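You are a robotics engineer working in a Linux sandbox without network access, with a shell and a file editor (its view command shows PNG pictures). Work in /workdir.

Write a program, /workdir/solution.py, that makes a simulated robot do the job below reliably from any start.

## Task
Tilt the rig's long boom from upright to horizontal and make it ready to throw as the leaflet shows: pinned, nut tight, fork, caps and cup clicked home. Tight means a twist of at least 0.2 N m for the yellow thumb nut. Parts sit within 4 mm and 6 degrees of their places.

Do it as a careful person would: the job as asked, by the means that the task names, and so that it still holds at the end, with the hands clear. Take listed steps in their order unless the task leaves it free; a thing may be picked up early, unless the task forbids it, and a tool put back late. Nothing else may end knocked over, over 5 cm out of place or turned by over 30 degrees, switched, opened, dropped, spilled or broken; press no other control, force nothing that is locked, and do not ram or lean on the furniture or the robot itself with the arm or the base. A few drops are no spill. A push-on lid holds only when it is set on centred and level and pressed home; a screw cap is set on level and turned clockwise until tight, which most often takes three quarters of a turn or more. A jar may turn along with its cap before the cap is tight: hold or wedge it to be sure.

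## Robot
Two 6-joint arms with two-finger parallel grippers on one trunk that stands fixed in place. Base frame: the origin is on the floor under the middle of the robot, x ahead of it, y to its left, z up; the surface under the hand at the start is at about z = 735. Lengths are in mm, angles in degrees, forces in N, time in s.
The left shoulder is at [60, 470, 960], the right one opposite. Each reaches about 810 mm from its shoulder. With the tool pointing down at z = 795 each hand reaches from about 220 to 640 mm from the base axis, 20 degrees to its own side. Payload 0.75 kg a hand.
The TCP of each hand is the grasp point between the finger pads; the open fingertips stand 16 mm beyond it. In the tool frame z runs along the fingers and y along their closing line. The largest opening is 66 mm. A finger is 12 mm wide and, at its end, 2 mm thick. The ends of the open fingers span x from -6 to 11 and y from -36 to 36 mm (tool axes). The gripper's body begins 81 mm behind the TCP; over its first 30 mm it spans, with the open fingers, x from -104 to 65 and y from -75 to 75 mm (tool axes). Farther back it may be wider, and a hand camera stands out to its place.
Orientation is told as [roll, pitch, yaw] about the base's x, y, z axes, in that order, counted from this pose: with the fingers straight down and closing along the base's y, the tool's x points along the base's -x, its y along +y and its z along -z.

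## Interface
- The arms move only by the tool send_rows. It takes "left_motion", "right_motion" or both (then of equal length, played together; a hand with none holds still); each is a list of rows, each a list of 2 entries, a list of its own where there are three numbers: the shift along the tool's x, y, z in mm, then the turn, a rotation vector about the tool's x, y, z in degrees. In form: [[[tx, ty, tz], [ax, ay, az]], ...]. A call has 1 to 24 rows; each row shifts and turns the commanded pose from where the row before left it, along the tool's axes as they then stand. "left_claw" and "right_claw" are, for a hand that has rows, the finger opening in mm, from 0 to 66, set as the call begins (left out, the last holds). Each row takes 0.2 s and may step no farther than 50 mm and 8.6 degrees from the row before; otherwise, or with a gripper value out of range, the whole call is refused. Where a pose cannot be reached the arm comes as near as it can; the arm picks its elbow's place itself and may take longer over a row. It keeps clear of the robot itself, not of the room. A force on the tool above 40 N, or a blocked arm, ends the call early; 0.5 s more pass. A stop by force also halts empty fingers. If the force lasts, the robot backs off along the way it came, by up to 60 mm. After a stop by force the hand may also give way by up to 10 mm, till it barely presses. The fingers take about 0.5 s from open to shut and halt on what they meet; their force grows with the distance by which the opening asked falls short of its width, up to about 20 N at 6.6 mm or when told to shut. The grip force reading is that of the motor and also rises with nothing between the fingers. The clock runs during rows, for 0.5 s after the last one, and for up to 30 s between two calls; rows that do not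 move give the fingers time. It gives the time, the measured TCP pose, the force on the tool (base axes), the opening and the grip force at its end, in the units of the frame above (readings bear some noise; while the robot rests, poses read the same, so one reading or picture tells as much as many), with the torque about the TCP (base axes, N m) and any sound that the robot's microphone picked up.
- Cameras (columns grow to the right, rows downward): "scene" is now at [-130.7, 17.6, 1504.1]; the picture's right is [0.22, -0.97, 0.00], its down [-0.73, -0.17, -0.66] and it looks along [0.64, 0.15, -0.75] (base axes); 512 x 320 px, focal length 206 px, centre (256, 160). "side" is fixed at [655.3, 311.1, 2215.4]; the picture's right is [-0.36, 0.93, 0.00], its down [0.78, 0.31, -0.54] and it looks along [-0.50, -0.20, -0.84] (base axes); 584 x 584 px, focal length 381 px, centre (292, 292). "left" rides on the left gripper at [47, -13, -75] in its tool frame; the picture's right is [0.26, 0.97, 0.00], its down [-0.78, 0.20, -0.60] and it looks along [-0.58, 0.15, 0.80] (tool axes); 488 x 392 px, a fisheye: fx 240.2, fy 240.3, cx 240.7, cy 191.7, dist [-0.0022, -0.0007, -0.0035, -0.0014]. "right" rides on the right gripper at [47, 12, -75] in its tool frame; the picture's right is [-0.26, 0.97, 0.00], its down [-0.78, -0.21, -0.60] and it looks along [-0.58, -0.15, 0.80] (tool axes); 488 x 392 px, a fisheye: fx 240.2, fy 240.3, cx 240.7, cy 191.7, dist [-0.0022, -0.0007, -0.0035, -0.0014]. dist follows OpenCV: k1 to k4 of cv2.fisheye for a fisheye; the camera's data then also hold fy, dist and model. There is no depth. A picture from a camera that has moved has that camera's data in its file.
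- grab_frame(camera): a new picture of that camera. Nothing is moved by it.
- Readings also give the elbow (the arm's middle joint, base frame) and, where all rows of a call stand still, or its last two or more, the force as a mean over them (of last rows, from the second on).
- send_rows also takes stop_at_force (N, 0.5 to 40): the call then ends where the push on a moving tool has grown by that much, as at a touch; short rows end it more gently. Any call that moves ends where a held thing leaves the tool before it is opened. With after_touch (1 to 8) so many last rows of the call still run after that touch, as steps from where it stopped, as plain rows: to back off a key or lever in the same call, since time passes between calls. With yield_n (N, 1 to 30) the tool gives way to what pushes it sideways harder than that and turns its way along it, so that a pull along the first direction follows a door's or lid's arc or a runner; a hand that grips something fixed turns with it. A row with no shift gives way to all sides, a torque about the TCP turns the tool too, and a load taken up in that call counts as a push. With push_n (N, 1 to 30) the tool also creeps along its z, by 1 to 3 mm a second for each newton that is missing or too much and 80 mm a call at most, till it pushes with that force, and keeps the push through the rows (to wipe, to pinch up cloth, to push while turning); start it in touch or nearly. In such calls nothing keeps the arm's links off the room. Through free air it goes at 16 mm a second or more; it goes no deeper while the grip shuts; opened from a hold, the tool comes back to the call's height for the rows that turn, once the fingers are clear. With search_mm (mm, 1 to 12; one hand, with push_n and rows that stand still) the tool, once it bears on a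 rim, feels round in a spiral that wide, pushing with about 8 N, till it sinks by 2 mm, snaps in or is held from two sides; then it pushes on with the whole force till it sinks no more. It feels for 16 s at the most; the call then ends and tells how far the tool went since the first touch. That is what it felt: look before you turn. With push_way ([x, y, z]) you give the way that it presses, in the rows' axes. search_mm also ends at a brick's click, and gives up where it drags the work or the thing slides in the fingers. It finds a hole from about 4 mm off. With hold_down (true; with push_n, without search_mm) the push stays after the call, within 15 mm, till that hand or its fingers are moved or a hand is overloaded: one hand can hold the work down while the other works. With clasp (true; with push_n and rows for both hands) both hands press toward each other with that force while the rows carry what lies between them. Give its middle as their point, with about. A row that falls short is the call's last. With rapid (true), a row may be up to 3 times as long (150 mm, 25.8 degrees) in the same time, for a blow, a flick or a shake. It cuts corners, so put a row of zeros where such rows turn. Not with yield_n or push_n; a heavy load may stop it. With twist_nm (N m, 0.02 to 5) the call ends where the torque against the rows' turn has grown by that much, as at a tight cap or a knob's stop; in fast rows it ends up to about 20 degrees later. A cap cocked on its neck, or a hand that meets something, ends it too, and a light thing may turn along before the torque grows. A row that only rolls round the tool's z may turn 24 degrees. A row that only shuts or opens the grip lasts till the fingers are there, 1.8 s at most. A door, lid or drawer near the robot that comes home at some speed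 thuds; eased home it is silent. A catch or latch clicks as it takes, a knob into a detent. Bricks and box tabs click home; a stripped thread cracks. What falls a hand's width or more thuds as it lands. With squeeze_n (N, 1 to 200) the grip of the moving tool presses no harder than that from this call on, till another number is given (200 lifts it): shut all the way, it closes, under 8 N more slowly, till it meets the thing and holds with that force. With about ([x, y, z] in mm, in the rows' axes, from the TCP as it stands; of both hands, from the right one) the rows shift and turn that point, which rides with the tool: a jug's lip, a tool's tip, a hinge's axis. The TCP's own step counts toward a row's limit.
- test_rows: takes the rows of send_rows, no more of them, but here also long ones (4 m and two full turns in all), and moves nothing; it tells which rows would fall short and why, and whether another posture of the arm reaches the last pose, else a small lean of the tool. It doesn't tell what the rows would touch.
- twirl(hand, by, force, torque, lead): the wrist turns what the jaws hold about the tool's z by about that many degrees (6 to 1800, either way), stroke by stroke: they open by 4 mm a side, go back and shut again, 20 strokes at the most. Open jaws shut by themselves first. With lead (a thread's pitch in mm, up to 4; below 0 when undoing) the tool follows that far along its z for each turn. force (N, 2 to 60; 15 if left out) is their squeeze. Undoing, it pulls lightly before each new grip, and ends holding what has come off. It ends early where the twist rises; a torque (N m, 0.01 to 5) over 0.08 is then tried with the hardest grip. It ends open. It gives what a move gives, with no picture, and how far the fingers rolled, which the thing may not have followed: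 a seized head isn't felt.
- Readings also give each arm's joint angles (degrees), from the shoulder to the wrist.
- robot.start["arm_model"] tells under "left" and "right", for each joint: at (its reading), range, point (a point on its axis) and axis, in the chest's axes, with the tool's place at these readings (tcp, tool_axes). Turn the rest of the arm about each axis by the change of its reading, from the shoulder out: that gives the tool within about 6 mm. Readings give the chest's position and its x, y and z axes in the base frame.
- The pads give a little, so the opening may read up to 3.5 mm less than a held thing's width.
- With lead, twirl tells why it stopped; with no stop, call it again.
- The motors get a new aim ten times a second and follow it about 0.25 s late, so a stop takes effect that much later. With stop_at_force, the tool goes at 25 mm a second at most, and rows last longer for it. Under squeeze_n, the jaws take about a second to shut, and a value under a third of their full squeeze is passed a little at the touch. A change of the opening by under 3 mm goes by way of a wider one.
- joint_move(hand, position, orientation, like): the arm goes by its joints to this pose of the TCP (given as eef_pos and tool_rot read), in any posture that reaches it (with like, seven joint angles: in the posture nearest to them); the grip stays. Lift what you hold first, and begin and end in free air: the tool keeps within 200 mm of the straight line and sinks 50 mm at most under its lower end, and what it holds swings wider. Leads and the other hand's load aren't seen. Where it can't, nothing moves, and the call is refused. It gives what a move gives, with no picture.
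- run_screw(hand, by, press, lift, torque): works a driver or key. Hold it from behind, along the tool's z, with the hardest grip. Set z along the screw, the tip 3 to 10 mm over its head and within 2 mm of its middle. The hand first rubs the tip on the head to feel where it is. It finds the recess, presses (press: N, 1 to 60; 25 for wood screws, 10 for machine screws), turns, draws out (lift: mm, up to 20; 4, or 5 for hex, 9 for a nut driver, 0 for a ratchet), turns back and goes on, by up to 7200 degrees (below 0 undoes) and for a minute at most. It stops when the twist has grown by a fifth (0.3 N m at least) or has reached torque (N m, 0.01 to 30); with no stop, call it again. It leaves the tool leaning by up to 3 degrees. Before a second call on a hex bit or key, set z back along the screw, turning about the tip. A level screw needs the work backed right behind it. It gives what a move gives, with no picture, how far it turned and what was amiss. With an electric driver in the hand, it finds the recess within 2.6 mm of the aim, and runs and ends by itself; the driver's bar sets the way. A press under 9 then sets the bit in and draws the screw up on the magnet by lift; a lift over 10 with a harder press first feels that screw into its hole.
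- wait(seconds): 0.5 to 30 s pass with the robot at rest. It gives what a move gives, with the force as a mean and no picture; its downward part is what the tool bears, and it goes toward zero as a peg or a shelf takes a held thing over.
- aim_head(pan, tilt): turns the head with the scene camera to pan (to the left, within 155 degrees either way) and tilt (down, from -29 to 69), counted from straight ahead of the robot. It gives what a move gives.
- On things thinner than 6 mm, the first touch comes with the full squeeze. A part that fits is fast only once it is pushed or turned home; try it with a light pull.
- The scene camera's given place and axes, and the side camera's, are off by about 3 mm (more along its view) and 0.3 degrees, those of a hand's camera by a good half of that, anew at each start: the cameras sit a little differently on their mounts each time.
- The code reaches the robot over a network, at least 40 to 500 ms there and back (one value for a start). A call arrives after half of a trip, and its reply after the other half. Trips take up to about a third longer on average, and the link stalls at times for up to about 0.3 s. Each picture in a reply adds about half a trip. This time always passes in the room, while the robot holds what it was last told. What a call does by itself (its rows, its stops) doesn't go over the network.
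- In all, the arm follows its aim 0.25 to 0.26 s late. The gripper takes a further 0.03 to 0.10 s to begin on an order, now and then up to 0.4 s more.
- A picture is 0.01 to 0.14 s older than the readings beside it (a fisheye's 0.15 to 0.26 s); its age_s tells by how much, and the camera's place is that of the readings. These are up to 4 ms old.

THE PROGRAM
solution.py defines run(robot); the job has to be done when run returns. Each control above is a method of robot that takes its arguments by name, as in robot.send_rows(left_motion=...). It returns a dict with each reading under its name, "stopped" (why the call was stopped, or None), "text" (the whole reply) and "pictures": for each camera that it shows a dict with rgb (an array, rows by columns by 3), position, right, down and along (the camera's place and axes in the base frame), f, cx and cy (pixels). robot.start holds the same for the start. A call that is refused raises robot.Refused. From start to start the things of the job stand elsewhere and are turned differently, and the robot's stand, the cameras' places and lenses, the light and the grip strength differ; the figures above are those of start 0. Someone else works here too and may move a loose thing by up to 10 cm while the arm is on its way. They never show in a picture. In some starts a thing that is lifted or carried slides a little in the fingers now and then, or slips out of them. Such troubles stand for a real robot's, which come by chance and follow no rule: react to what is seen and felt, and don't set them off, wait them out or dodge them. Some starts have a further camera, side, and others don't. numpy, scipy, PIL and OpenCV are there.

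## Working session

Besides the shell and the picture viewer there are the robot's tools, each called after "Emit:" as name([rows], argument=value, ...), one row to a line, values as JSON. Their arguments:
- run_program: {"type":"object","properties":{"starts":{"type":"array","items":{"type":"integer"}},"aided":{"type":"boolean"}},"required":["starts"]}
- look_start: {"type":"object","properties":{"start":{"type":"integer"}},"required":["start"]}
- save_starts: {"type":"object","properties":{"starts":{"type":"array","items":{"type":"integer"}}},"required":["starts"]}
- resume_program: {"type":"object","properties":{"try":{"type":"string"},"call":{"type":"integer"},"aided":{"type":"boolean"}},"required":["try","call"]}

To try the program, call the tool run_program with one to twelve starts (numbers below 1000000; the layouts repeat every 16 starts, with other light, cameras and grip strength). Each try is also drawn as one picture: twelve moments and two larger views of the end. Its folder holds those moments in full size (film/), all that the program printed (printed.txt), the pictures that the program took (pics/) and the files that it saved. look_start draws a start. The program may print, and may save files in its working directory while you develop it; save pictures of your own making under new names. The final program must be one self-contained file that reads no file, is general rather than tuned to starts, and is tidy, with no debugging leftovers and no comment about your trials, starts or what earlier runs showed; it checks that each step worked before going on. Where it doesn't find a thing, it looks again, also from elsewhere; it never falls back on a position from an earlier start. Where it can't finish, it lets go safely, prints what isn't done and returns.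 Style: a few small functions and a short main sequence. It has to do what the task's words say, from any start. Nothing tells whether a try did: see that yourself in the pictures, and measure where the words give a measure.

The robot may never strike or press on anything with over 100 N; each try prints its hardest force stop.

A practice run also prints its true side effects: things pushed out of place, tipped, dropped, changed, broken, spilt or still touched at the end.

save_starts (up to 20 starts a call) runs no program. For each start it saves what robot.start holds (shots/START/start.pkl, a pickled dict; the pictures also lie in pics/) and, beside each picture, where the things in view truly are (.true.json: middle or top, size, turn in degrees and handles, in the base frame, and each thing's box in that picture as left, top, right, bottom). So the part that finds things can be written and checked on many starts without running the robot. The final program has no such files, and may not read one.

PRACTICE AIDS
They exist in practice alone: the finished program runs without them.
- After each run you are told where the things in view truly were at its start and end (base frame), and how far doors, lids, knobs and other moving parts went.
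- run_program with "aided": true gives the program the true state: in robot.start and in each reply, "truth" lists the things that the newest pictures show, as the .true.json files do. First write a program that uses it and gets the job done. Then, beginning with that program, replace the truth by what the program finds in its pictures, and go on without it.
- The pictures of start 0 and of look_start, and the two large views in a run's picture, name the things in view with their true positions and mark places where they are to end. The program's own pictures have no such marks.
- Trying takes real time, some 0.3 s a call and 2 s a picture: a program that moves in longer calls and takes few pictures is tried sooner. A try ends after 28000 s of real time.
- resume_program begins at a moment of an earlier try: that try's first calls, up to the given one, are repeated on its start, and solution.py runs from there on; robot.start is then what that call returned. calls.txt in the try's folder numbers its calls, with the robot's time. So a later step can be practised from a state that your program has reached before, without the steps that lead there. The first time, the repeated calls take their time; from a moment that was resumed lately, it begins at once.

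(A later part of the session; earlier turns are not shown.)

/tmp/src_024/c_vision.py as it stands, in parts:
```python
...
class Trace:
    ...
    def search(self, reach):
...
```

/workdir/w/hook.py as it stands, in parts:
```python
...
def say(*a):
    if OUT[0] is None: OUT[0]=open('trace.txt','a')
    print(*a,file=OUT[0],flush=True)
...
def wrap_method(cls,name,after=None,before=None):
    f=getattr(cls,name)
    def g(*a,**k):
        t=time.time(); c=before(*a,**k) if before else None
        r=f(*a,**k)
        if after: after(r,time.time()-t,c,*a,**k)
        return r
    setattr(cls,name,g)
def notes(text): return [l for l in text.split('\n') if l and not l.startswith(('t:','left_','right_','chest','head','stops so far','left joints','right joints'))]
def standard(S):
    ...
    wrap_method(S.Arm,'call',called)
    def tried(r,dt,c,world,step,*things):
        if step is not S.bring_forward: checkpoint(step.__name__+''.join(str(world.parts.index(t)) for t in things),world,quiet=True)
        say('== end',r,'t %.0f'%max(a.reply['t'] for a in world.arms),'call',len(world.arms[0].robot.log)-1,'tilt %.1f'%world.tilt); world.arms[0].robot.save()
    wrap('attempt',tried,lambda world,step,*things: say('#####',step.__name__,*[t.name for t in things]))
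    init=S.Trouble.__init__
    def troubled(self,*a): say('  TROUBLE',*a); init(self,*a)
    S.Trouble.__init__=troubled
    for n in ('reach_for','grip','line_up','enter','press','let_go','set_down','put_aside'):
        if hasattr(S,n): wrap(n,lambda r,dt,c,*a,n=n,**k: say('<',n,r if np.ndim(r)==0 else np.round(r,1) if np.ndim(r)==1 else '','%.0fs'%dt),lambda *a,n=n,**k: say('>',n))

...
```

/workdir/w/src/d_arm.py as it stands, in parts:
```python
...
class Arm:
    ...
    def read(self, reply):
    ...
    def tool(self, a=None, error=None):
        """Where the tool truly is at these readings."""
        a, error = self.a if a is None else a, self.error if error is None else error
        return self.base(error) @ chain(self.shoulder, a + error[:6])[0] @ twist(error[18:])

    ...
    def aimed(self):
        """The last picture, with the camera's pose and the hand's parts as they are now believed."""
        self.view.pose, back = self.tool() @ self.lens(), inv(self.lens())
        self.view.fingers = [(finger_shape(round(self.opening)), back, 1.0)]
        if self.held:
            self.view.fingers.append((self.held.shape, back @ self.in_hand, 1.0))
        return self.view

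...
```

```bash
cd /workdir/w/src; cat f_see.py g_plan.py; cat ../bundle.py
```

```text
from e_world import *


# ---------------------------------------------------------------- finding things in pictures

def table_grid(step):
    x, y = np.mgrid[170:800:step, -750:750:step]
    return np.dstack([x, y, np.full(x.shape, TABLE)])


def find_fixtures(world, view):
    """Find the table's top, the rig, the leaflet and the wooden holder in a picture from the head."""
    grid = table_grid(5)
    wood = sample(view.odd(), view.pixels(grid)) < 0.5
    _, patches, sizes, _ = cv2.connectedComponentsWithStats(cv2.erode(wood.astype(np.uint8), np.ones((3, 3), np.uint8)))
    if len(sizes) < 2 or sizes[1:, 4].max() < 4000:
        return False
    world.zone = ConvexHull(grid[patches == 1 + sizes[1:, 4].argmax()][:, :2]).equations
    spots = table_grid(10).reshape(-1, 3)
    spots = spots[world.in_zone(spots, 40) & (np.abs(spots[:, 1]) < 450) & (spots[:, 0] < 700)]
    share, rig = sweep(view, [(world.rig.shape, SAME), (world.boom.shape, shift(z=100) @ turn(X * -world.tilt))], spots, range(-90, 91, 6))
    if share < 0.6:
        return False
    world.rig.pose, heading = rig, untwist(rig)[5]
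    world.set_boom(world.tilt)
    spots = table_grid(7).reshape(-1, 3)
    spots, local = spots[world.in_zone(spots)], carry(inv(rig), spots[world.in_zone(spots)])
    plain = copy.copy(view)
    plain.smooth = np.dstack([view.odd() * 150 + 50] * 3)
    for thing, picture, where, least in ((world.leaflet, plain, (local[:, 0] > 40) & (np.abs(local[:, 1]) < 400), 0.5),
                                         (world.holder, view, (local[:, 0] < 100) & (np.abs(local[:, 1] + 400) < 170), 0.45)):
        share, T = sweep(picture, [(thing.shape, SAME)], spots[where], heading + np.arange(-40, 41, 4))
        thing.pose = T if share > least else None
    return True


def cover(view, image, body, places):
    """The mean of the image over a body's points, for each place: a point and a turn about the upright."""
    points = body @ np.swapaxes(spin(2, places[:, 3]), 1, 2) + places[:, None, :3]
    return sample(image, view.pixels(points)).mean(axis=1)


def guesses(world, view, part, seed):
    """Poses in which the part covers the seed, and as much of its colour as it can."""
    rng, found, pixel = np.random.default_rng(0), [], view.pixels(seed)
    image = cv2.GaussianBlur(np.where(view.free, view.tint(part.shape.colour), np.float32(0.5)), (0, 0), 0.8)
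    grounds = {world.ground(seed + d) for d in (0, 20 * X, -20 * X, -50 * X, 20 * Y, -20 * Y)}
    for rest, ground in itertools.product(part.rests, grounds):
        body, spins = carry(rest, part.shape.inner), part.round and abs(rest[2, 2]) > 0.9
        yaws = np.zeros(1) if spins else np.arange(0, 360, min(20, 500 / part.shape.size))
        places = view.on_level(pixel, ground + body[:, 2:]) - body @ np.swapaxes(spin(2, yaws), 1, 2)
        places = np.c_[places.reshape(-1, 3), np.repeat(yaws, len(body))]
        for k in peaks(cover(view, image, body, places), places / [40, 40, 1, 60], 1 if spins else 3):
            place = places[k]
            for spread in (4, 2, 1):
                tried = place + rng.normal(size=(60, 4)) * spread * [1, 1, 0, 0 if spins else 50 / part.shape.size]
                scores = cover(view, image, body, tried)
                place = tried[np.argsort(-scores)[:5]].mean(axis=0)
            T = pose(place[:3]) @ turn(Z * place[3]) @ rest
            if world.ground(carry(T, part.shape.middle)) == ground:
                found.append((scores.max(), T))
    best = max([score for score, _ in found], default=0)
    return [T for score, T in found if score > max(0.75 * best, 0.42)]


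def sharpness(view, point):
    """Pixels to the millimetre."""
    return view.focal[0] / np.linalg.norm(point - view.pose[:3, 3])


def judge(view, shape, T, blockers):
    """How well the picture bears out a shape at this pose in colour and edges, how much of it shows, and the edges it explains."""
    local, scale, tint = inv(view.pose) @ T, sharpness(view, carry(T, shape.middle)), view.tint(shape.colour)
    trace, inner = Trace(view, shape, local, blockers, 2), carry(local, shape.inner)
    rim, inner = trace.weight * (trace.kind == 1), inner[view.open_to(inner, blockers)]
    if rim.sum() < 1 or len(inner) < 5:
        return 0.0, 0.0, 0.0
    spill = rim @ sample(tint, [trace.pixels + trace.normal * np.clip(4 * scale, 2, 7)])[0] / rim.sum()
    colour = sample(tint, [view.project(inner)]).mean() - 0.8 * spill
    colour, share = np.clip(colour / 0.8, 0, 1), trace.share(local)
    return colour * share / 0.75, trace.shown, colour * (share - 0.3) * trace.weight.sum()


def refine(world, view, part, T):
    """The judgement of the pose near this one that best fits the picture's edges, and that pose."""
    middle, back = carry(T, part.shape.middle), inv(view.pose)
    blockers = world.blockers(view.pose, middle, part.shape.size, [part])
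    reach = round(np.clip(4 * sharpness(view, middle), 2, 8))
    x = fit([(view, part.shape, lambda x: back @ on_table(T, x), lambda x: blockers)], (4, 4, 8), reaches=(reach, 2))[0]
    return (*judge(view, part.shape, on_table(T, x), blockers), on_table(T, x))


def best_merit(view, point):
    return np.interp(sharpness(view, point), (0, 0.3, 1.2), (0, 0.1, 1))


def sighting(world, view, part, starts):
    """The merit of the best fit from these poses, which is 0 if the picture bears out none, and its pose."""
    fits = [refine(world, view, part, T) for T in starts]
    fits = [(explained * (1 if T[2, 2] > 0.9 else 0.87), quality, shown, T) for quality, shown, explained, T in fits if quality > 0.4 and shown > 0.35
            and world.gap(part.shape, moved(T, 2 * Z), [other for other in world.loose() if other is part or other.merit < CLEAR], 0) > -4]
    _, quality, shown, T = max(fits, key=lambda one: one[0], default=(0, 0, 0, SAME))
    return min(quality, 1) ** 2 * shown * best_merit(view, T[:3, 3]), T


def seeds(world, view, part):
    """Places on the table where a patch of a part's colour and breadth stands out, the clearest first."""
    grid, blur = table_grid(2) + 7 * Z, 0.17 * min(np.sort(part.shape.high - part.shape.low)[1], 40)
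    top = sample(np.pad(view.tint(part.shape.colour) * view.free, 1), view.pixels(grid) + 1)
    patch = cv2.GaussianBlur(top, (0, 0), blur / 1.4) - 0.8 * cv2.GaussianBlur(top, (0, 0), blur * 2.5)
    tops = (patch > 0.15) & (patch == cv2.dilate(patch, np.ones((7, 7), np.uint8)))
    found, back = grid[tops][np.argsort(-patch[tops])], inv(view.pose)
    found = found[world.in_zone(found, -10) & (np.linalg.norm(found - world.rig.pose[:3, 3], axis=1) < world.range)]
    return found[view.open_to(carry(back, found + 3 * unit(view.pose[:3, 3] - found)),
                              [(thing.shape, back @ thing.pose, 1) for thing in world.sure([part])])]


def track(world, view, part, afresh):
    """Whether a part shows where it was. Its pose is bettered, or forgotten if it is plainly gone."""
    middle = part.middle()
    shown = Trace(view, part.shape, inv(view.pose) @ part.pose, world.blockers(view.pose, middle, part.shape.size, [part]), 0).shown
    if shown < 0.35 or (best_merit(view, middle) * shown < 0.6 * part.merit and not afresh):
        return False
    merit, T = sighting(world, view, part, [part.pose])
    if afresh or merit == 0 or part.merit < 0.5 * best_merit(view, middle) * shown:
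        merit, T = sighting(world, view, part, [part.pose] + guesses(world, view, part, middle))
    if merit > 0.7 * part.merit or (merit > CLEAR and (afresh or np.linalg.norm(T[:3, 3] - part.pose[:3, 3]) > 6)):
        part.pose, part.merit = T, merit
    elif merit == 0 and shown > 0.65 and sharpness(view, middle) > 0.6:
        part.lose()
    return merit > 0


def notice(world, view, parts, afresh=None):
    """Bring the places of these loose parts up to date, and look for those that are missing. Returns those that show."""
    shown = [part for part in parts if part.pose is not None and track(world, view, part, part is afresh)]
    for part in sorted(parts, key=lambda part: (part.shape.colour in (BLACK, WHITE, GREY), -part.shape.size, part.merit)):
        if part in shown or part.merit >= CLEAR:
            continue
        tried = []
        for seed in seeds(world, view, part):
            if len(tried) < 4 and all(np.linalg.norm(seed - other) > 0.6 * part.shape.size for other in tried):
                tried.append(seed)
                merit, T = sighting(world, view, part, guesses(world, view, part, seed))
                if merit > part.merit and not world.taken(part, T):
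                    part.pose, part.merit = T, merit
                    shown.append(part)
                if part.merit > 0.5 * best_merit(view, seed):
                    break
    return shown


def locate(world, arm):
    """Correct the arm's errors, and the boom's tilt, by what its camera shows of the rig."""
    view, guess = arm.view, arm.view.pose
    places = {world.rig: lambda x: world.rig.pose, world.boom: lambda x: world.boom_at(world.tilt + x[6])}

    def terms(camera):
        def term(thing):
            near = world.sure([thing, world.leaflet, world.stand])
            return view, thing.shape, lambda x: inv(camera(x)) @ places[thing](x), lambda x: [
                (other.shape, inv(camera(x)) @ other.pose, 1.0) for other in near]
        return [term(thing) for thing in places]

    def search(spread):
        far = np.linalg.norm(world.rig.middle() - guess[:3, 3])
        limit = 2 * np.sqrt(np.trace(spread[3:, 3:]) + np.trace(spread[:3, :3]) / (far * RAD) ** 2)
        local = [inv(guess) @ thing.pose for thing in places]
        traces = [Trace(view, thing.shape, T, reach=0) for thing, T in zip(places, local)]
        if sum(trace.weight.sum() for trace in traces) < 40:
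            return []
        turns = swings(view, traces, local, min(limit, 8), 4 if limit > 4 else 1) if limit > 2 else []
        return [(np.r_[0, 0, 0, swing, 0], (8, 5, 3, 2)) for swing in turns] + [(np.zeros(7), (6, 3, 2))]

    amount, (change,) = arm.learn(lambda error: arm.tool(error=error) @ arm.lens(error), terms, search, [0.3])
    world.set_boom(world.tilt + change)
    arm.sightings += amount > 150
    arm.aimed()
    return amount


def look(world, arm, parts=(), afresh=None):
    """Take a picture with the hand's camera and learn from it. Returns those of the loose parts that show."""
    view = arm.photo()
    locate(world, arm)
    return notice(world, view, parts, afresh)


def outlook(world, arm, a, points):
    """How sharply the camera would show each point from this posture."""
    view = copy.copy(arm.view)
    view.pose = arm.tool(a) @ arm.lens()
    back, rays = inv(view.pose), view.pose[:3, 3] - points
    far = np.linalg.norm(rays, axis=1)
    seen = view.open_to(carry(back, points + 6 * unit(rays)), [(thing.shape, back @ thing.pose, 0) for thing in world.known() if thing.fixed])
    return seen * view.focal[0] / far * np.clip(rays[:, 2] / far / 0.6, 0.2, 1)


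def vantage(world, arm, points, weights, distance):
    """A posture, well clear of everything, from which the camera shows the most of these points, and its worth."""
    rng, n = world.rng, 500
    targets = points[rng.choice(len(points), n, p=weights / weights.sum())]
    heading = np.arctan2(*(targets - arm.shoulder)[:, 1::-1].T) / RAD + rng.normal(size=n) * 35
    R = spin(2, heading) @ spin(1, -rng.uniform(-15, 45, n)) @ DOWN @ spin(2, rng.normal(size=n) * 35)
    sight = unit(np.c_[rng.uniform(-0.45, 0.45, n), rng.uniform(-0.65, -0.1, n), np.ones(n)]) * distance * rng.uniform(0.8, 1.6, (n, 1))
    T = np.tile(np.eye(4), (n, 1, 1))
    T[:, :3, :3], T[:, :3, 3] = R, targets - np.einsum("nij,nj->ni", R, carry(arm.lens(), sight))
    postures = arm.angles(T)
    postures = postures[(strain(postures) < 2) & (T[:, 2, 3] > world.ceiling() + 50)][:130]
    marks = carry(world.rig.pose, world.rig.shape.points[::25])
    worths = []
    for a in postures:
        sharp = np.minimum(outlook(world, arm, a, np.vstack([points, marks])) * distance / arm.view.focal[0], 1)
        worth = sharp[:len(points)] ** 2 @ weights / weights.sum() * (0.6 + 0.4 * min(2 * sharp[len(points):].mean(), 1))
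        worths.append(worth * np.exp(-0.1 * strain(a) - np.linalg.norm(a - arm.a) / 700))
    for k in np.argsort(worths)[::-1]:
        if world.room(arm, postures[k], 66, enough=40) >= 35:
            return postures[k], worths[k]
    return None, 0.0


def go(world, arm, goal, claw=None):
    """Take the arm through free air to a posture, after the other arm has made way."""
    for other in world.arms:
        if other is not arm and other.body.pose is None:
            park(world, other)
    travel(world, arm, goal, claw)


def travel(world, arm, goal, claw=None):
    path = route(world, arm, goal, max(arm.opening, claw or 0))
    arm.move(path, 25 if arm.held else 36, claw=claw)
    if arm.adrift:
        arm.anchor()


def park(world, arm):
    if np.abs(arm.a - arm.home).max() > 6:
        travel(world, arm, arm.home)


def inspect(world, points, arms):
    """Look at these points from the best place that one of these arms reaches. Returns that arm."""
    goal, worth, arm = max([(*vantage(world, arm, points, np.ones(len(points)), 230), arm) for arm in arms], key=lambda one: one[1])
    if worth > 0:
        go(world, arm, goal, 66)
    look(world, arm, world.loose())
    return arm


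def survey(world, parts, near=None, merit=CLEAR, looks=12):
    """Look round the table, first near this place, till these parts have shown clearly."""
    if all(part.merit >= merit for part in parts):
        return
    points = table_grid(30).reshape(-1, 3) + 12 * Z
    points = points[world.in_zone(points, 5) & (np.linalg.norm(points - world.rig.pose[:3, 3], axis=1) < world.range)]
    points = points[[world.gap(SPECK, pose(point), world.loose(), 0) >= 0 for point in points]]
    unseen = np.exp(-np.linalg.norm(points - (world.rig.middle() if near is None else near), axis=1) / (400 if near is None else 100))
    for _ in range(looks):
        missing = [part for part in parts if part.merit < merit]
        if not missing:
            return
        hints = np.array([part.middle() for part in missing if part.pose is not None]).reshape(-1, 3)
        weights = np.r_[unseen / unseen.sum() * (len(missing) - len(hints) + 0.1), np.ones(len(hints))]
        choices = [(*vantage(world, arm, np.vstack([points, hints]), weights, 230), arm) for arm in world.arms if not arm.held]
        goal, worth, arm = max(choices, key=lambda one: one[1] * (1 if np.abs(one[2].a - one[2].home).max() < 6 else 1.3))
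        if worth > 0:
            go(world, arm, goal, 66)
            look(world, arm, world.loose())
            unseen *= 1 - 0.9 * np.minimum(outlook(world, arm, arm.a, points) / 0.8, 1) ** 2


def begin(robot):
    """Clear the head's view, find the rig and the parts, and let each arm learn its errors."""
    world = World([Arm(robot, side) for side in ("left", "right")])
    for arm in world.arms:
        arm.learn_mount()
        arm.anchor()
        T = arm.tool()
        arm.follow([arm.angles(pose((240, T[1, 3] - 60 * arm.sign, max(T[2, 3], 1010)), T[:3, :3])), arm.home])
    for pan, tilt in ((0, 52), (12, 46), (-12, 58)):
        robot.aim_head(pan=pan, tilt=tilt)
        view = View(robot.grab_frame(camera="scene")["pictures"]["scene"])
        if find_fixtures(world, view):
            break
    else:
        raise Trouble("the rig is not to be seen")
    notice(world, view, world.parts)
    for arm, _ in itertools.product(world.arms, range(5)):
        if arm.sightings < 2:
            inspect(world, carry(world.rig.pose, world.rig.shape.points[::12]), [arm])
    survey(world, world.parts)
    return world
from f_see import *


# ---------------------------------------------------------------- choosing how to hold a part

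class Site:
    """The postures in which an arm can hold a part at a pose, by hold and twin, and what each costs.

    The part leaves or comes by the shift out; the open hand goes along its fingers. The camera should show the marks.
    """

    def __init__(self, world, arm, part, T, out=Z * 30, spare=20, marks=None):
        self.world, self.arm, self.part, self.pose, self.out, self.marks = world, arm, part, T, out, marks
        self.openings = np.minimum(part.holds[1] + spare, 66)
        self.tools = T @ part.twins @ part.holds[0][:, None]
        self.postures = arm.angles(self.tools)
        self.costs = np.where(T[2, 3] - self.extent(-Z) > TABLE + 1.2, strain(self.postures), np.inf)
        self.checked = np.zeros(self.costs.shape, bool)

    def extent(self, way):
        """How far the hand stands out this way from the part."""
        corners = hand_shape(self.arm.sign, round(self.openings.max())).points
        return (way @ self.tools[..., :3, :3] @ corners[ConvexHull(corners).vertices].T).max(axis=-1) + (self.tools - self.pose)[..., :3, 3] @ way

    def confirm(self, hold):
        """Whether the cheapest posture for this hold has been checked for room already; if not, it is now."""
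        k = hold, self.costs[hold].argmin()
        if self.checked[k]:
            return True
        T, cost = self.tools[k], 0.0
        for tool, wanted in ((T, 7), (moved(T, self.out), 7), (T @ shift(z=-20), 7), (T @ shift(z=-45), 12)):
            a = self.arm.angles(tool)
            room = self.world.room(self.arm, a, self.openings[hold], [self.part], 13, table=False) if np.isfinite(strain(a)) else -1
            cost = max(cost, (max(wanted - room, 0) / 4) ** 2 + 0.3 * strain(a)) if room > 0.8 else np.inf
            if cost == np.inf:
                break
        if self.marks is not None and cost < np.inf:
            cost += max(1.5 - 5 * outlook(self.world, self.arm, self.arm.angles(moved(T, self.out)), self.marks).mean(), 0)
        self.costs[k] += cost
        self.checked[k] = True
        return False

    def tool(self, hold):
        return self.tools[hold, self.costs[hold].argmin()]


def common_hold(part, sites, worst=12.0, extra=0.0):
    """The cheapest hold that serves at all these sites, and its cost."""
    while True:
        costs = part.holds[2] + extra + sum(site.costs.min(axis=1) for site in sites)
        hold = costs.argmin()
        if costs[hold] > worst:
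            return None, np.inf
        if all(site.confirm(hold) for site in sites):
            return hold, costs[hold]


def seat_sites(world, part):
    """A part's seat for either arm. The cup's hand has to leave room for the other, which clamps the extension."""
    (seat, way, length), marks = world.seat(part), carry(world.rig.pose, world.rig.shape.points[::25])
    sites, inward = [Site(world, arm, part, seat, -way * (length + 24), 10, marks) for arm in world.arms], world.rig.pose[:3, 1]
    if part.name == "cup":
        sites = [min(sites, key=lambda site: site.arm.shoulder @ inward)]
        sites[0].costs += np.maximum(sites[0].extent(inward) - 80, 0) / 15
    return sites


def leanings(part):
    """The cost of each hold at the seat: the camera should see the pin's shaft and look down at the rest."""
    tools = part.holds[0]
    sight = unit(part.nose - (tools @ (47, 0, -75, 1))[:, :3])
    if part.name == "pin":
        return 20 * np.maximum(sight[:, 0] - 0.86, 0) + np.maximum(0.7 - sight[:, 0], 0)
    return (1 - sight[:, 2] ** 2) * (0.6 if part.name in ("fork", "ball") else 2) + (1 + tools[:, 2, 2]) * (3 if part.name in ("disc", "nut") else 1)


def direct(part, T, seats, worst=12.0):
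    """The best way to take a part from pose T to one of its seat's sites: the cost, the hold and the two sites."""
    plans = []
    for seat in seats:
        start = Site(seat.world, seat.arm, part, T)
        hold, cost = common_hold(part, (start, seat), worst, leanings(part))
        plans.append((cost, hold, start, seat))
        worst = min(worst, cost)
    return min(plans, key=lambda plan: plan[0])


def bare_spots(world, part):
    """Poses on bare table, in front of the rig and clear of everything, at which a part might be set down."""
    points = table_grid(15).reshape(-1, 3)
    local = carry(inv(world.rig.pose), points)
    points = points[world.in_zone(points, 55) & (local[:, 0] < -80) & (local[:, 1] > -450) & (np.abs(points[:, 1]) < 330)]
    for point in world.rng.permutation(np.vstack([points, points])):
        rest = part.rests[0 if world.rng.random() < 0.7 else world.rng.integers(len(part.rests))]
        T = turn(Z * world.rng.uniform(0, 360)) @ rest
        T = moved(T, point - carry(T, part.shape.middle) * [1, 1, 0])
        if world.in_zone(carry(T, part.shape.points), 25).all() and world.gap(part.shape, T, [part], 35, table=False) >= 30:
            yield T


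def relay(world, part, seats):
    """The best way to set a part down where a hand can take it on to its seat: the cost in all, the hold and the two sites."""
    starts, best = [Site(world, arm, part, part.pose) for arm in world.arms], (np.inf, None, None, None)
    for T in itertools.islice(bare_spots(world, part), 40):
        for start in starts:
            goal = Site(world, start.arm, part, T, spare=12)
            hold, cost = common_hold(part, (start, goal), min(best[0], 12))
            if hold is not None:
                cost += min(direct(part, T, seats, min(best[0] - cost, 12))[0], 20) + (T[2, 2] < 0.9)
                best = min(best, (cost, hold, start, goal), key=lambda plan: plan[0])
    return best
from mod1 import *
def bundle(obs,P,free,iters=(6,5,4,3,3,2,2),sig=2.0,posesig=(10,10,10,4,4,4),verbose=True):
    """obs: list of dict(view,T (pose of the assembly in camera), parts=f(P)->list of (shape, rel pose))"""
    P=dict(P);P0=dict(P)
    for reach in iters:
        cache={}
        def get(f,k):
            if (f,k) not in cache:
                Q=dict(P)
                if k: Q[k]+=1e-3
                cache[f,k]=f(Q)
            return cache[f,k]
        n=len(free);H=np.eye(n)/sig**2;g=-np.array([P[k]-P0[k] for k in free])/sig**2;keep=[];res=[]
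        for o in obs:
            parts=get(o['parts'],None);Js=[];Jp=[];r=[];w=[];v=o['view']
            for i,(sh,rel) in enumerate(parts):
                T=o['T']@rel
                t=Trace(v,sh,T,[(s2,o['T']@r2,.5) for j,(s2,r2) in enumerate(parts) if j!=i],reach)
                if not len(t.points):continue
                off,wt,rate=t.misfit(T,max(reach/2.5,.8))
                push=rate[:,:3]@rel[:3,:3].T;pts=carry(rel,t.points)
                Js.append(np.c_[push,np.cross(pts,push)*RAD]);r.append(off);w.append(wt)
                cols=[]
                for k in free:
                    s2,r2=get(o['parts'],k)[i]
                    if np.array_equal(s2.edges,sh.edges) and np.array_equal(r2,rel) and np.array_equal(s2.planes,sh.planes): cols.append(np.zeros(len(pts)));continue
                    rows=s2.facing(inv(T)[:3,3])
                    if len(rows)!=len(sh.facing(inv(T)[:3,3])): cols.append(np.zeros(len(pts)));continue
                    cols.append(np.clip(np.sum((carry(r2,rows[t.index,:3])-pts)*push,1)/1e-3,-30,30))
                Jp.append(np.array(cols).T)
            if not Js: keep.append(None);continue
            Js,Jp,r,w=np.vstack(Js),np.vstack(Jp),np.concatenate(r),np.concatenate(w)*2
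            ps=np.array(o.get('sig',posesig),float); x0=untwist(inv(o['T0'])@o['T']) if 'T0' in o else np.zeros(6)
            A=Js.T@(Js*w[:,None])+np.diag(1/ps**2);B=Js.T@(Jp*w[:,None]);a=-Js.T@(r*w)-x0/ps**2;Ai=np.linalg.inv(A)
            H+=Jp.T@(Jp*w[:,None])-B.T@Ai@B;g+=-Jp.T@(r*w)-B.T@Ai@a;keep.append((Ai,B,a));res.append(np.sqrt((w*r*r).sum()/w.sum()))
        d=np.linalg.solve(H,g)
        for k,x in zip(free,d):P[k]+=x
        for o,k in zip(obs,keep):
            if k:o['T']=o['T']@twist(k[0]@(k[2]-k[1]@d))
    sd=np.sqrt(np.diag(np.linalg.inv(H)))
    if verbose: print('rms',np.round(res,2));print(', '.join('%s=%.2f(%.2f)'%(k,P[k],s) for k,s in zip(free,sd)))
    return P
def show(obs,P,scale=2,cols=3,crop=10):
    ims=[]
    for o in obs:
        parts=o['parts'](P)
        ims.append(draw(o['view'],[(sh,o['T']@rel,[(s2,o['T']@r2,.5) for j,(s2,r2) in enumerate(parts) if j!=i]) for i,(sh,rel) in enumerate(parts)],scale,crop))
    tile(ims,cols)
```

```bash
cd /workdir/w; python - <<'E'
s=open('hook.py').read()
a=[l for l in s.split('\n') if "'bear'" in l][0]
s=s.replace(a,"""    wrap_method(S.Arm,'press',lambda r,dt,c,arm,*a: say('   pressed',(arm.tool()[:3,3]-c).round(1),arm.reply[arm.side+'_wrist_force'],'o',arm.opening),lambda arm,*a:arm.tool()[:3,3])
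    wrap_method(S.Arm,'relax',lambda r,dt,c,arm: say('   relax',(arm.tool()[:3,3]-c).round(1),arm.reply[arm.side+'_wrist_force'],'o',arm.opening,*notes(arm.reply['text'])),lambda arm:arm.tool()[:3,3])""")
s=s.replace("'line_up','enter','press','let_go'","'line_up','lead_in','let_go'")
open('hook.py','w').write(s)
E
cat > /workdir/w/pack.py <<'E'
import glob,re,sys
out=[]
for f in sorted(glob.glob('/workdir/w/src/[a-z]_*.py')):
    s=open(f).read()
    s=re.sub(r'^from [a-z]_[a-z]+ import \*\n+','',s)
    out.append(s.rstrip('\n'))
s='\n\n\n'.join(out)+'\n'
s=s.replace("    arm.aimed()\n    return firm, slid\n","    arm.aimed()\n")
open(sys.argv[1],'w').write(s)
print(len(s.split('\n')),'lines')
E
cp /workdir/solution.py /workdir/w/wrapper.py; python pack.py /tmp/sol.py; python -m pyflakes /tmp/sol.py 2>&1 | head; cat src/c_vision.py; cat tr.sh; cat dev.py
```

```text
2006 lines
python3.13: No module named pyflakes
from b_models import *


# ---------------------------------------------------------------- pictures

class View:
    """A picture, its lens and the camera's pose in the base frame."""

    def __init__(self, picture):
        self.rgb = np.asarray(picture["rgb"], np.float32)
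        self.smooth = cv2.GaussianBlur(self.rgb, (0, 0), 0.6)
        self.focal = np.array([picture["f"], picture.get("fy", picture["f"])], float)
        self.centre = np.array([picture["cx"], picture["cy"]], float) - 0.5
        self.dist = picture.get("dist")
        axes = Rotation.from_matrix(np.array([picture["right"], picture["down"], picture["along"]]).T)
        self.pose = pose(picture["position"], axes.as_matrix())
        self.fingers, self.tints = [], {}
        lit = cv2.morphologyEx((self.smooth.max(axis=2) > 5).astype(np.uint8), cv2.MORPH_CLOSE, np.ones((9, 9), np.uint8))
        self.usable = cv2.erode(lit, np.ones((9, 9), np.uint8), borderValue=0) > 0

    def bent(self, theta):
        return theta * (1 + sum(k * theta ** (2 * i + 2) for i, k in enumerate(self.dist)))

    def project(self, points):
        """Pixels of points given in the camera's frame."""
        if self.dist is None:
            return points[..., :2] / np.maximum(points[..., 2:], 1e-3) * self.focal + self.centre
        r = np.maximum(np.hypot(points[..., 0], points[..., 1]), 1e-9)
        scale = self.bent(np.minimum(np.arctan2(r, points[..., 2]), 1.6)) / r
        return points[..., :2] * scale[..., None] * self.focal + self.centre

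    def pixels(self, points):
        return self.project(carry(inv(self.pose), points))

    def rays(self, pixels):
        """Directions in the base frame."""
        flat = (np.asarray(pixels, float) - self.centre) / self.focal
        r = np.maximum(np.linalg.norm(flat, axis=-1, keepdims=True), 1e-9)
        theta = np.arctan(r) if self.dist is None else r
        for _ in range(0 if self.dist is None else 4):
            theta = theta + r - self.bent(np.minimum(theta, 1.4)) - np.maximum(theta - 1.4, 0)
        return np.concatenate([flat / r * np.sin(theta), np.cos(theta)], axis=-1) @ self.pose[:3, :3].T

    def on_level(self, pixels, height):
        rays = self.rays(pixels)
        return self.pose[:3, 3] + rays * (height - self.pose[2, 3]) / np.minimum(rays[..., 2:], -1e-3)

    def inside(self, pixels):
        col, row = np.round(pixels).astype(int).T
        rows, cols = self.usable.shape
        return (col >= 0) & (col < cols) & (row >= 0) & (row < rows) & self.usable[np.clip(row, 0, rows - 1), np.clip(col, 0, cols - 1)]

    def open_to(self, points, blockers=()):
        """Which points, in the camera's frame, show in the picture; blockers are shapes with poses in that frame."""
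        seen = self.inside(self.project(points)) & (points[:, 2] > 1)
        for shape, T, grow in list(blockers) + self.fingers:
            if seen.any():
                back = inv(T)
                seen[seen] = ~shape.hides(back[:3, 3], carry(back, points[seen]), grow)
        return seen

    def hues(self):
        """Each pixel's colour and lightness, balanced on the table's wood."""
        grid = np.mgrid[4:self.rgb.shape[1]:6, 4:self.rgb.shape[0]:6].reshape(2, -1).T
        ground, (red, green, blue) = self.on_level(grid, TABLE), self.smooth[grid[:, 1], grid[:, 0]].T
        wood = (ground[:, 0] > 220) & (ground[:, 0] < 750) & (np.abs(ground[:, 1] + 100) < 600) & (green > 45)
        wood &= (red > 1.2 * blue) & (red < 2.6 * blue) & (red > green) & (red < 1.5 * green)
        white = np.median(np.c_[red, green, blue][wood], axis=0) if wood.sum() > 20 else np.array([190, 155, 112])
        level = np.log(self.smooth * (np.array([200, 165, 120]) / white).astype(np.float32) + 12)
        return level[..., ::2] - level[..., 1:2], level.mean(axis=2) - 5.136

    def tint(self, colour):
        """How much each pixel has this colour rather than the table's, from 0 to 1."""
        if colour not in self.tints:
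            hue, light = self.hues
            way = np.subtract(colour, WOOD, dtype=np.float32)
            span = np.linalg.norm(way)
            off = hue - np.float32(WOOD)
            along, across = off @ way / span ** 2, off @ (way[::-1] * np.float32([1, -1])) / span
            if colour == BLACK:
                tint = np.clip((-0.5 - light) / 0.5, 0, 1) * np.exp(-(across / 0.18) ** 4)
            elif colour in (GREY, WHITE):
                tint = np.interp(along, (0.15, 0.75, 1.45, 1.85), (0, 1, 1, 0)) * np.exp(-(across / 0.09) ** 4)
                tint *= np.interp(light, (-1.6, -1.2, 0.22, 0.36) if colour == GREY else (-0.75, -0.1, 2, 3), (0, 1, 1, 0))
            else:
                tint = np.clip(1.4 * along - 0.1, 0, 1) * np.exp(-(across / (0.08 + 0.25 * span * np.maximum(along, 0))) ** 4)
            self.tints[colour] = tint.astype(np.float32)
        return self.tints[colour]

    def odd(self):
        """How unlike the table's wood each pixel is, from 0 to 1."""
        hue, light = self.hues
        off = hue - np.float32(WOOD)
        return np.clip(np.maximum(np.linalg.norm(off, axis=2) / 0.12 - 0.6, -light / 0.2 - 3), 0, 1)

    def free(self):
        """The pixels that the hand leaves free."""
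        free = self.usable.copy()
        for shape, T, _ in self.fingers:
            free &= ~self.outline(shape, self.pose @ T, 2)
        return free

    def outline(self, shape, T, grow=0):
        """The pixels that a shape at pose T in the base frame covers."""
        mask = np.zeros(self.usable.shape, np.uint8)
        for cloud in shape.clouds:
            points = carry(inv(self.pose) @ T, cloud)
            pixels = self.project(points[points[:, 2] > 0.1 * np.abs(points[:, :2]).max(axis=1)])
            if len(pixels) > 2:
                cv2.fillConvexPoly(mask, cv2.convexHull(np.round(pixels * 8).astype(np.int32)), 1, shift=3)
        return cv2.dilate(mask, np.ones((2 * grow + 1,) * 2, np.uint8)) > 0


def sample(image, pixels):
    pixels = np.asarray(pixels, np.float32)
    return cv2.remap(image, pixels[..., 0], pixels[..., 1], cv2.INTER_LINEAR, borderMode=cv2.BORDER_REPLICATE)


class Trace:
    """The visible edges of a shape at pose T in the camera's frame, and the picture's edges near each of them."""

    def __init__(self, view, shape, T, blockers=(), reach=4.0):
        self.view, self.colour, eye = view, shape.colour, inv(T)[:3, 3]
        rows = shape.facing(eye)
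        rows = rows[rows[:, 10] >= 0]
        rows = rows[~shape.hides(eye, rows[:, :3] + 0.5 * unit(eye - rows[:, :3]), 0.25, rows[:, 11].astype(int))]
        seen = view.open_to(carry(T, rows[:, :3]), blockers)
        rows, self.shown = rows[seen], seen.sum() / max(len(seen), 1)
        self.points, self.kind = rows[:, :3], rows[:, 10]
        self.pixels = view.project(carry(T, self.points))
        along = (view.project(carry(T, self.points + 0.1 * rows[:, 3:6])) - self.pixels) * 10
        out = view.project(carry(T, self.points + 0.1 * rows[:, 6:9])) - self.pixels
        self.normal = unit(np.c_[along[:, 1], -along[:, 0]])
        self.normal *= np.where(np.sum(self.normal * out, 1) < 0, -1, 1)[:, None]
        sharp = np.clip(2.4 * view.focal[0] / np.linalg.norm(self.points - eye, axis=1) - 0.7, 0.01, 1)
        self.weight = np.minimum(np.linalg.norm(along, axis=1) * rows[:, 9] / 4, 1) * np.choose(self.kind.astype(int), [0.3, 1, sharp])
        if len(rows) and reach:
            self.search(reach)

    def profile(self, reach):
        """The strength of the picture's edges across each sample, every half pixel."""
        steps = np.arange(-reach - 1, reach + 1.01, 0.5)
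        line = self.pixels[:, None] + self.normal[:, None] * steps[:, None]
        side = self.normal[:, None, ::-1] * [0.6, -0.6]
        colours = (sample(self.view.smooth, line + side) + sample(self.view.smooth, line - side)) / 2
        change = colours[:, 2:] - colours[:, :-2]
        size = np.where((self.kind == 2)[:, None], np.maximum(change.mean(axis=2), 0), np.sqrt(np.mean(change ** 2, axis=2)))
        return size / (colours.mean(axis=(1, 2))[:, None] + 25)

    def search(self, reach):
        size = self.profile(reach)
        left, mid, right = size[:, :-2], size[:, 1:-1], size[:, 2:]
        peak = np.where((mid > left) & (mid >= right), mid, 0)
        place = np.arange(-reach, reach + 0.01, 0.5) + 0.25 * np.clip((right - left) / np.maximum(2 * mid - left - right, 1e-6), -1, 1)
        if self.colour is not None:
            within = sample(self.view.tint(self.colour), self.pixels[:, None] + self.normal[:, None] * (place[..., None] - 2))
            peak = peak * np.where((self.kind == 1)[:, None], np.clip(2 * within, 0.1, 1), 1)
        best = np.argsort(-peak, axis=1)[:, :3]
        self.places = np.take_along_axis(place, best, 1)
        peak = np.take_along_axis(peak, best, 1)
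        self.strength = peak ** 2 / (peak ** 2 + 0.035 ** 2) * np.sqrt(peak / np.maximum(peak[:, :1], 1e-6))

    def misfit(self, T, width):
        """Each sample's distance from its edge in pixels, its weight, and its slope by a twist of the shape."""
        at = carry(T, self.points)
        pixels = self.view.project(at)
        off = np.sum((pixels - self.pixels) * self.normal, 1)[:, None] - self.places
        trust = self.strength / (1 + (off / width) ** 2) ** 2
        pick = np.arange(len(off)), trust.argmax(axis=1)
        push = np.stack([np.sum((self.view.project(at + 0.05 * axis) - pixels) * self.normal, 1) for axis in T[:3, :3].T], 1) * 20
        return off[pick], trust[pick] * self.weight, np.c_[push, np.cross(self.points, push) * RAD]

    def share(self, T):
        """The share of the visible edges that the picture bears out."""
        return self.misfit(T, 1.5)[1].sum() / self.weight.sum() if len(self.points) else 0.0


PIXEL_NOISE = 0.7


def fit(terms, prior, start=None, reaches=(6, 3, 2)):
    """Fit parameters x to pictures. A term is (view, shape, x -> pose in the camera's frame, x -> blockers).

    prior holds the spread of each parameter about zero, or is an information matrix.
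    Returns x, the information that the pictures gave, the share of edges borne out, and their amount.
    """
    prior = np.diag(1 / np.square(prior, dtype=float)) if np.ndim(prior) == 1 else prior
    x = np.zeros(len(prior)) if start is None else np.array(start, float)
    for reach in reaches:
        traces = [(Trace(view, shape, place(x), blockers(x), reach), place) for view, shape, place, blockers in terms]
        traces = [(trace, place) for trace, place in traces if len(trace.points)]
        chains = [slope(lambda v, back=inv(place(x)): small_twist(back @ place(v)), x) for _, place in traces]
        for width in np.geomspace(reach, max(reach / 3, 1.0), 4):
            told, pull = np.zeros_like(prior), -prior @ x
            for (trace, place), chain in zip(traces, chains):
                off, weight, rate = trace.misfit(place(x), width)
                rate = rate @ chain
                told += rate.T @ (rate * weight[:, None]) / PIXEL_NOISE ** 2
                pull -= rate.T @ (off * weight) / PIXEL_NOISE ** 2
            x = x + np.linalg.solve(told + prior, pull)
    amount = sum(trace.weight.sum() for trace, _ in traces)
    return x, told, sum(trace.share(place(x)) * trace.weight.sum() for trace, place in traces) / max(amount, 1e-6), amount


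def small_twist(T):
    return np.r_[T[:3, 3], np.array([T[2, 1] - T[1, 2], T[0, 2] - T[2, 0], T[1, 0] - T[0, 1]]) / (2 * RAD)]


def edge_maps(view, blur):
    """How strong the picture's edges are across each of eight directions."""
    dx, dy = (cv2.Sobel(view.smooth, cv2.CV_32F, *order) / 8 for order in ((1, 0), (0, 1)))
    level = cv2.GaussianBlur(view.smooth.mean(axis=2), (0, 0), 3) + 25
    maps = []
    for a in np.arange(8) * np.pi / 8:
        across, along = (np.mean((dx * np.cos(b) + dy * np.sin(b)) ** 2, axis=2) / level ** 2 for b in (a, a + np.pi / 2))
        size = np.maximum(across - along, 0) / (across + along + 0.04 ** 2) * view.usable
        size = cv2.GaussianBlur(size.astype(np.float32), (0, 0), blur)
        maps.append(size - 0.7 * cv2.GaussianBlur(size, (0, 0), 6))
    return np.array(maps)


def few(traces, places, count):
    """Some evenly spread edge samples, in the camera's frame, and which of the eight directions each faces."""
    points = np.vstack([carry(T, trace.points) for trace, T in zip(traces, places)])
    normal, weight = np.vstack([t.normal for t in traces]), np.concatenate([t.weight for t in traces])
    keep = np.searchsorted(np.cumsum(weight), np.linspace(0, weight.sum(), count + 2)[1:-1])
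    return points[keep].astype(np.float32), np.round(np.arctan2(normal[keep, 1], normal[keep, 0]) * 8 / np.pi).astype(int) % 8


def agreement(view, maps, points, way):
    """How well each set of points lies on the picture's edges."""
    pixels = view.project(points)
    col, row = (np.clip(np.round(pixels[..., k]), 0, maps.shape[2 - k] - 1).astype(int) for k in (0, 1))
    return maps[way, row, col].mean(axis=1)


def peaks(scores, places, count):
    """The best few of the scores whose places lie more than 1 apart."""
    scores, found = np.array(scores), []
    for _ in range(count):
        found.append(scores.argmax())
        scores[np.linalg.norm(places - places[found[-1]], axis=1) < 1] = -np.inf
    return found


def swings(view, traces, places, limit, count=4):
    """Turns of the camera, best first, that lay the traced shapes on the picture's edges."""
    maps, (points, way) = edge_maps(view, 1.2), few(traces, places, 400)
    flat, roll = np.arange(-limit, limit + 0.01, 0.45), np.arange(-limit, limit + 0.01, 1.5)
    grid = np.array([v for v in itertools.product(flat, flat, roll) if np.linalg.norm(v) <= 1.1 * limit])
    turns = grid @ between(Z, points.mean(axis=0))[:3, :3].T
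    scores = [agreement(view, maps, points @ Rotation.from_rotvec(some, degrees=True).as_matrix().astype(np.float32), way)
              for some in np.array_split(turns, 1 + len(turns) // 1000)]
    return turns[peaks(np.concatenate(scores), grid * [1, 1, 0.3], count)]


def on_table(T, x):
    """A pose after a slide and a turn on the table."""
    return moved(pose(T[:3, 3], turn(Z * x[2])[:3, :3] @ T[:3, :3]), (x[0], x[1], 0))


def sweep(view, shapes, spots, yaws, blockers=()):
    """The pose on the table at which these shapes, each at its own offset, best lie on the picture's edges."""
    maps, back, middle, scores = edge_maps(view, 1.3), inv(view.pose), spots.mean(axis=0), []
    offsets = ((spots - middle) @ view.pose[:3, :3]).astype(np.float32)
    for yaw in yaws:
        places = [back @ pose(middle) @ turn(Z * yaw) @ T for _, T in shapes]
        points, way = few([Trace(view, shape, T, reach=0) for (shape, _), T in zip(shapes, places)], places, 90)
        scores.append(agreement(view, maps, points + offsets[:, None], way))
    grid, fits = np.array([(*spot[:2], yaw) for yaw in yaws for spot in spots]), []
    for k in peaks(np.concatenate(scores), grid / [25, 25, 12], 10):
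        start = on_table(shift(z=TABLE), grid[k])
        terms = [(view, shape, lambda x, T=T: back @ on_table(start, x) @ T, lambda x: blockers) for shape, T in shapes]
        x, _, share, _ = fit(terms, (30, 30, 10), reaches=(4, 3, 2))
        fits.append((share, on_table(start, x)))
    return max(fits, key=lambda found: found[0])
#!/bin/bash
# tr.sh RUN START [from-pattern] : compact trace
f=$(printf "/workdir/runs/%03d_start%s/trace.txt" $1 $2)
sed -n "/${3:-.}/,/${4:-ZZZZ}/p" $f | grep -v '^ locate' | awk '/> reach_for/{skip=1} /< reach_for/{skip=0} !skip' | sed 's/ dq \[[^]]*\] \[[^]]*\]//; s/  */ /g; s/^ n \[[^]]*\] / n/' | awk '/^ [ns] ?\[/{printf "%s", $0; p=1; next} {if(p)print ""; p=0; print}' | grep -v '^> \|^< grip\|^< let_go\|^< line_up' | cut -c1-${W:-400}
import numpy as np, cv2, os, sys, time, pickle
from scipy.spatial.transform import Rotation as Rot
np.set_printoptions(precision=1, suppress=True, linewidth=160)
R0 = np.diag([-1., 1., -1.])
def rpy(r, p, y): return Rot.from_euler('xyz', [r, p, y], degrees=True).as_matrix() @ R0
def torpy(R): return Rot.from_matrix(R @ R0.T).as_euler('xyz', degrees=True)
def rv(v): return Rot.from_rotvec(v, degrees=True).as_matrix()
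def aim(az, tilt, spin=0):
    "tool leaning by tilt toward azimuth az, spun about its own z"
    return rpy(0, -tilt, az) @ rv([0, 0, spin])
class Log:
    def __init__(s, robot):
        s.robot = robot; s.start = robot.start; s.log = [('start', {}, robot.start)]; s.last = robot.start
        s.Refused = robot.Refused
    def __getattr__(s, n):
        f = getattr(s.robot, n)
        def g(**k):
            t=time.time(); r = f(**k); r['wall']=time.time()-t
            if 't' in r: s.last = r
            else: r['state'] = {a: b for a, b in s.last.items() if a != 'pictures'}
            s.log.append((n, k, r)); return r
        return g
    def save(s): pickle.dump(s.log, open('log.pkl', 'wb'))
class Hand:
    def __init__(s, robot, side):
        s.robot, s.side = robot, side
        s.take(robot.start); s.cp, s.cR = s.p.copy(), s.R.copy()
    def take(s, r):
        s.r = r
        s.p = np.array(r[s.side + '_eef_pos']); s.R = rpy(*r[s.side + '_tool_rot'])
    def rows(s, p, R, step=40, ang=7.5):
        d = np.array(p, float) - s.cp
        rv = Rot.from_matrix(s.cR.T @ R).as_rotvec(degrees=True)
        n = int(max(1, np.ceil(np.linalg.norm(d) / step), np.ceil(np.linalg.norm(rv) / ang)))
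        dR = Rot.from_rotvec(rv / n, degrees=True).as_matrix()
        out = []; C = s.cR
        for i in range(n):
            out.append([(C.T @ d / n).tolist(), (rv / n).tolist()]); C = C @ dR
        return out
    def go(s, p, R=None, claw=None, step=40, still=0, **kw):
        R = s.cR if R is None else R
        rows = s.rows(p, R, step) + [[[0,0,0],[0,0,0]]]*still
        for i in range(0, len(rows), 24):
            a = {s.side + '_motion': rows[i:i + 24]}
            if claw is not None: a[s.side + '_claw'] = claw
            r = s.robot.send_rows(**a, **kw)
        s.cp, s.cR = np.array(p, float), R
        s.take(r)
        extra=[l for l in r['text'].split('\n') if not l.startswith(('t:','left_','right_','chest','head','left joints','right joints'))]
        print(s.side, 'go', s.cp, torpy(R), '->', s.p-s.cp, Rot.from_matrix(s.R@R.T).as_rotvec(degrees=True), 'F', r[s.side + '_wrist_force'], 'o', r[s.side+'_opening'], r['stopped'], 't', r['t'], 'w%.1f'%r.get('wall',0), extra)
        if np.linalg.norm(s.p - s.cp) > 20 or r['stopped']: s.cp, s.cR = s.p.copy(), s.R.copy()
        return r
    def view(s, target, R, dist, pix=(0, -25), **kw):
        "put the target at this distance and at these angles in the picture"
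        sg = -1 if s.side == 'left' else 1
        c = np.array([47, 12.5 * sg, -75.]); al = np.array([-.58, -.15 * sg, .8]); dn = np.array([-.78, -.205 * sg, -.6]); rt = np.cross(dn, al)
        d = al + np.tan(np.radians(pix[0])) * rt + np.tan(np.radians(pix[1])) * dn; d /= np.linalg.norm(d)
        s.go(np.array(target) - R @ (c + d * dist), R, still=2, **kw)
        return s.robot.grab_frame(camera=s.side)
```

```bash
cd /workdir/w; cat > lint.py <<'E'
import ast,sys,builtins,symtable,collections,re
src=open(sys.argv[1]).read(); t=ast.parse(src)
top=symtable.symtable(src,'s','exec'); G={s.get_name() for s in top.get_symbols() if s.is_assigned() or s.is_imported() or s.is_namespace()}
used=set()
def walk(tb):
    for s in tb.get_symbols():
        if s.is_referenced() and (s.is_global() or tb is top):
            used.add(s.get_name())
            if s.get_name() not in G and not hasattr(builtins,s.get_name()): print('undefined',s.get_name(),tb.get_name())
        if tb.get_type()=='function' and s.is_local() and not s.is_referenced() and s.get_name()!='_' and not any(s.get_name() in [x.get_name() for x in c.get_symbols()] for c in tb.get_children()): print('unused local',s.get_name(),tb.get_name())
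    for c in tb.get_children(): walk(c)
walk(top); print('unused globals',G-used)
for n in ast.walk(t):
    if isinstance(n,ast.ClassDef):
        for f in n.body:
            if isinstance(f,ast.FunctionDef) and not f.name.startswith('__') and not re.search(r'\.'+f.name+r'\b',src): print('unused method',f.name)
defs={f.name for n in ast.walk(t) if isinstance(n,ast.ClassDef) for f in n.body if isinstance(f,ast.FunctionDef)}|set(re.findall(r'self\.(\w+)',src))
print({a for a in re.findall(r'\b(?:arm|helper|world|view|part)\.(\w+)',src)}-defs)
E
python lint.py /tmp/sol.py; df -h /workdir | tail -1; du -sh /workdir/runs
```

```text
unused local f0 slope
unused local .0 genexpr
unused local .0 genexpr
unused local cap kit
unused local disc kit
unused local .0 genexpr
unused local .0 genexpr
unused local .0 genexpr
unused local .0 genexpr
unused local .0 genexpr
unused local .0 genexpr
unused local maps swings
unused local way swings
unused local yaw sweep
unused local x lambda
unused local .0 genexpr
unused local self base
unused local terms learn
unused local x lambda
unused local spread lambda
unused local .0 genexpr
unused local but known
unused local held known
unused local .0 genexpr
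unused local .0 genexpr
unused local .0 genexpr
unused local .0 genexpr
unused local back blockers
unused local sight blockers
unused local spare blockers
unused local fore room
unused local point ground
unused local .0 genexpr
unused local best guesses
unused local x lambda
unused local world sighting
unused local part sighting
unused local afresh notice
unused local .0 genexpr
unused local x lambda
unused local term terms
unused local x lambda
unused local .0 genexpr
unused local points inspect
unused local weights survey
unused local .0 genexpr
unused local .0 genexpr
unused local .0 genexpr
unused local seat seat_sites
unused local way seat_sites
unused local length seat_sites
unused local marks seat_sites
unused local T around
unused local x lambda
unused local x lambda
unused local lift holding
unused local .0 genexpr
unused local .0 genexpr
unused local .0 genexpr
unused local .0 genexpr
unused globals {'run'}
{'__dict__'}
/dev/vda        252G  3.5G   78G   5% /
2.1G	/workdir/runs
```

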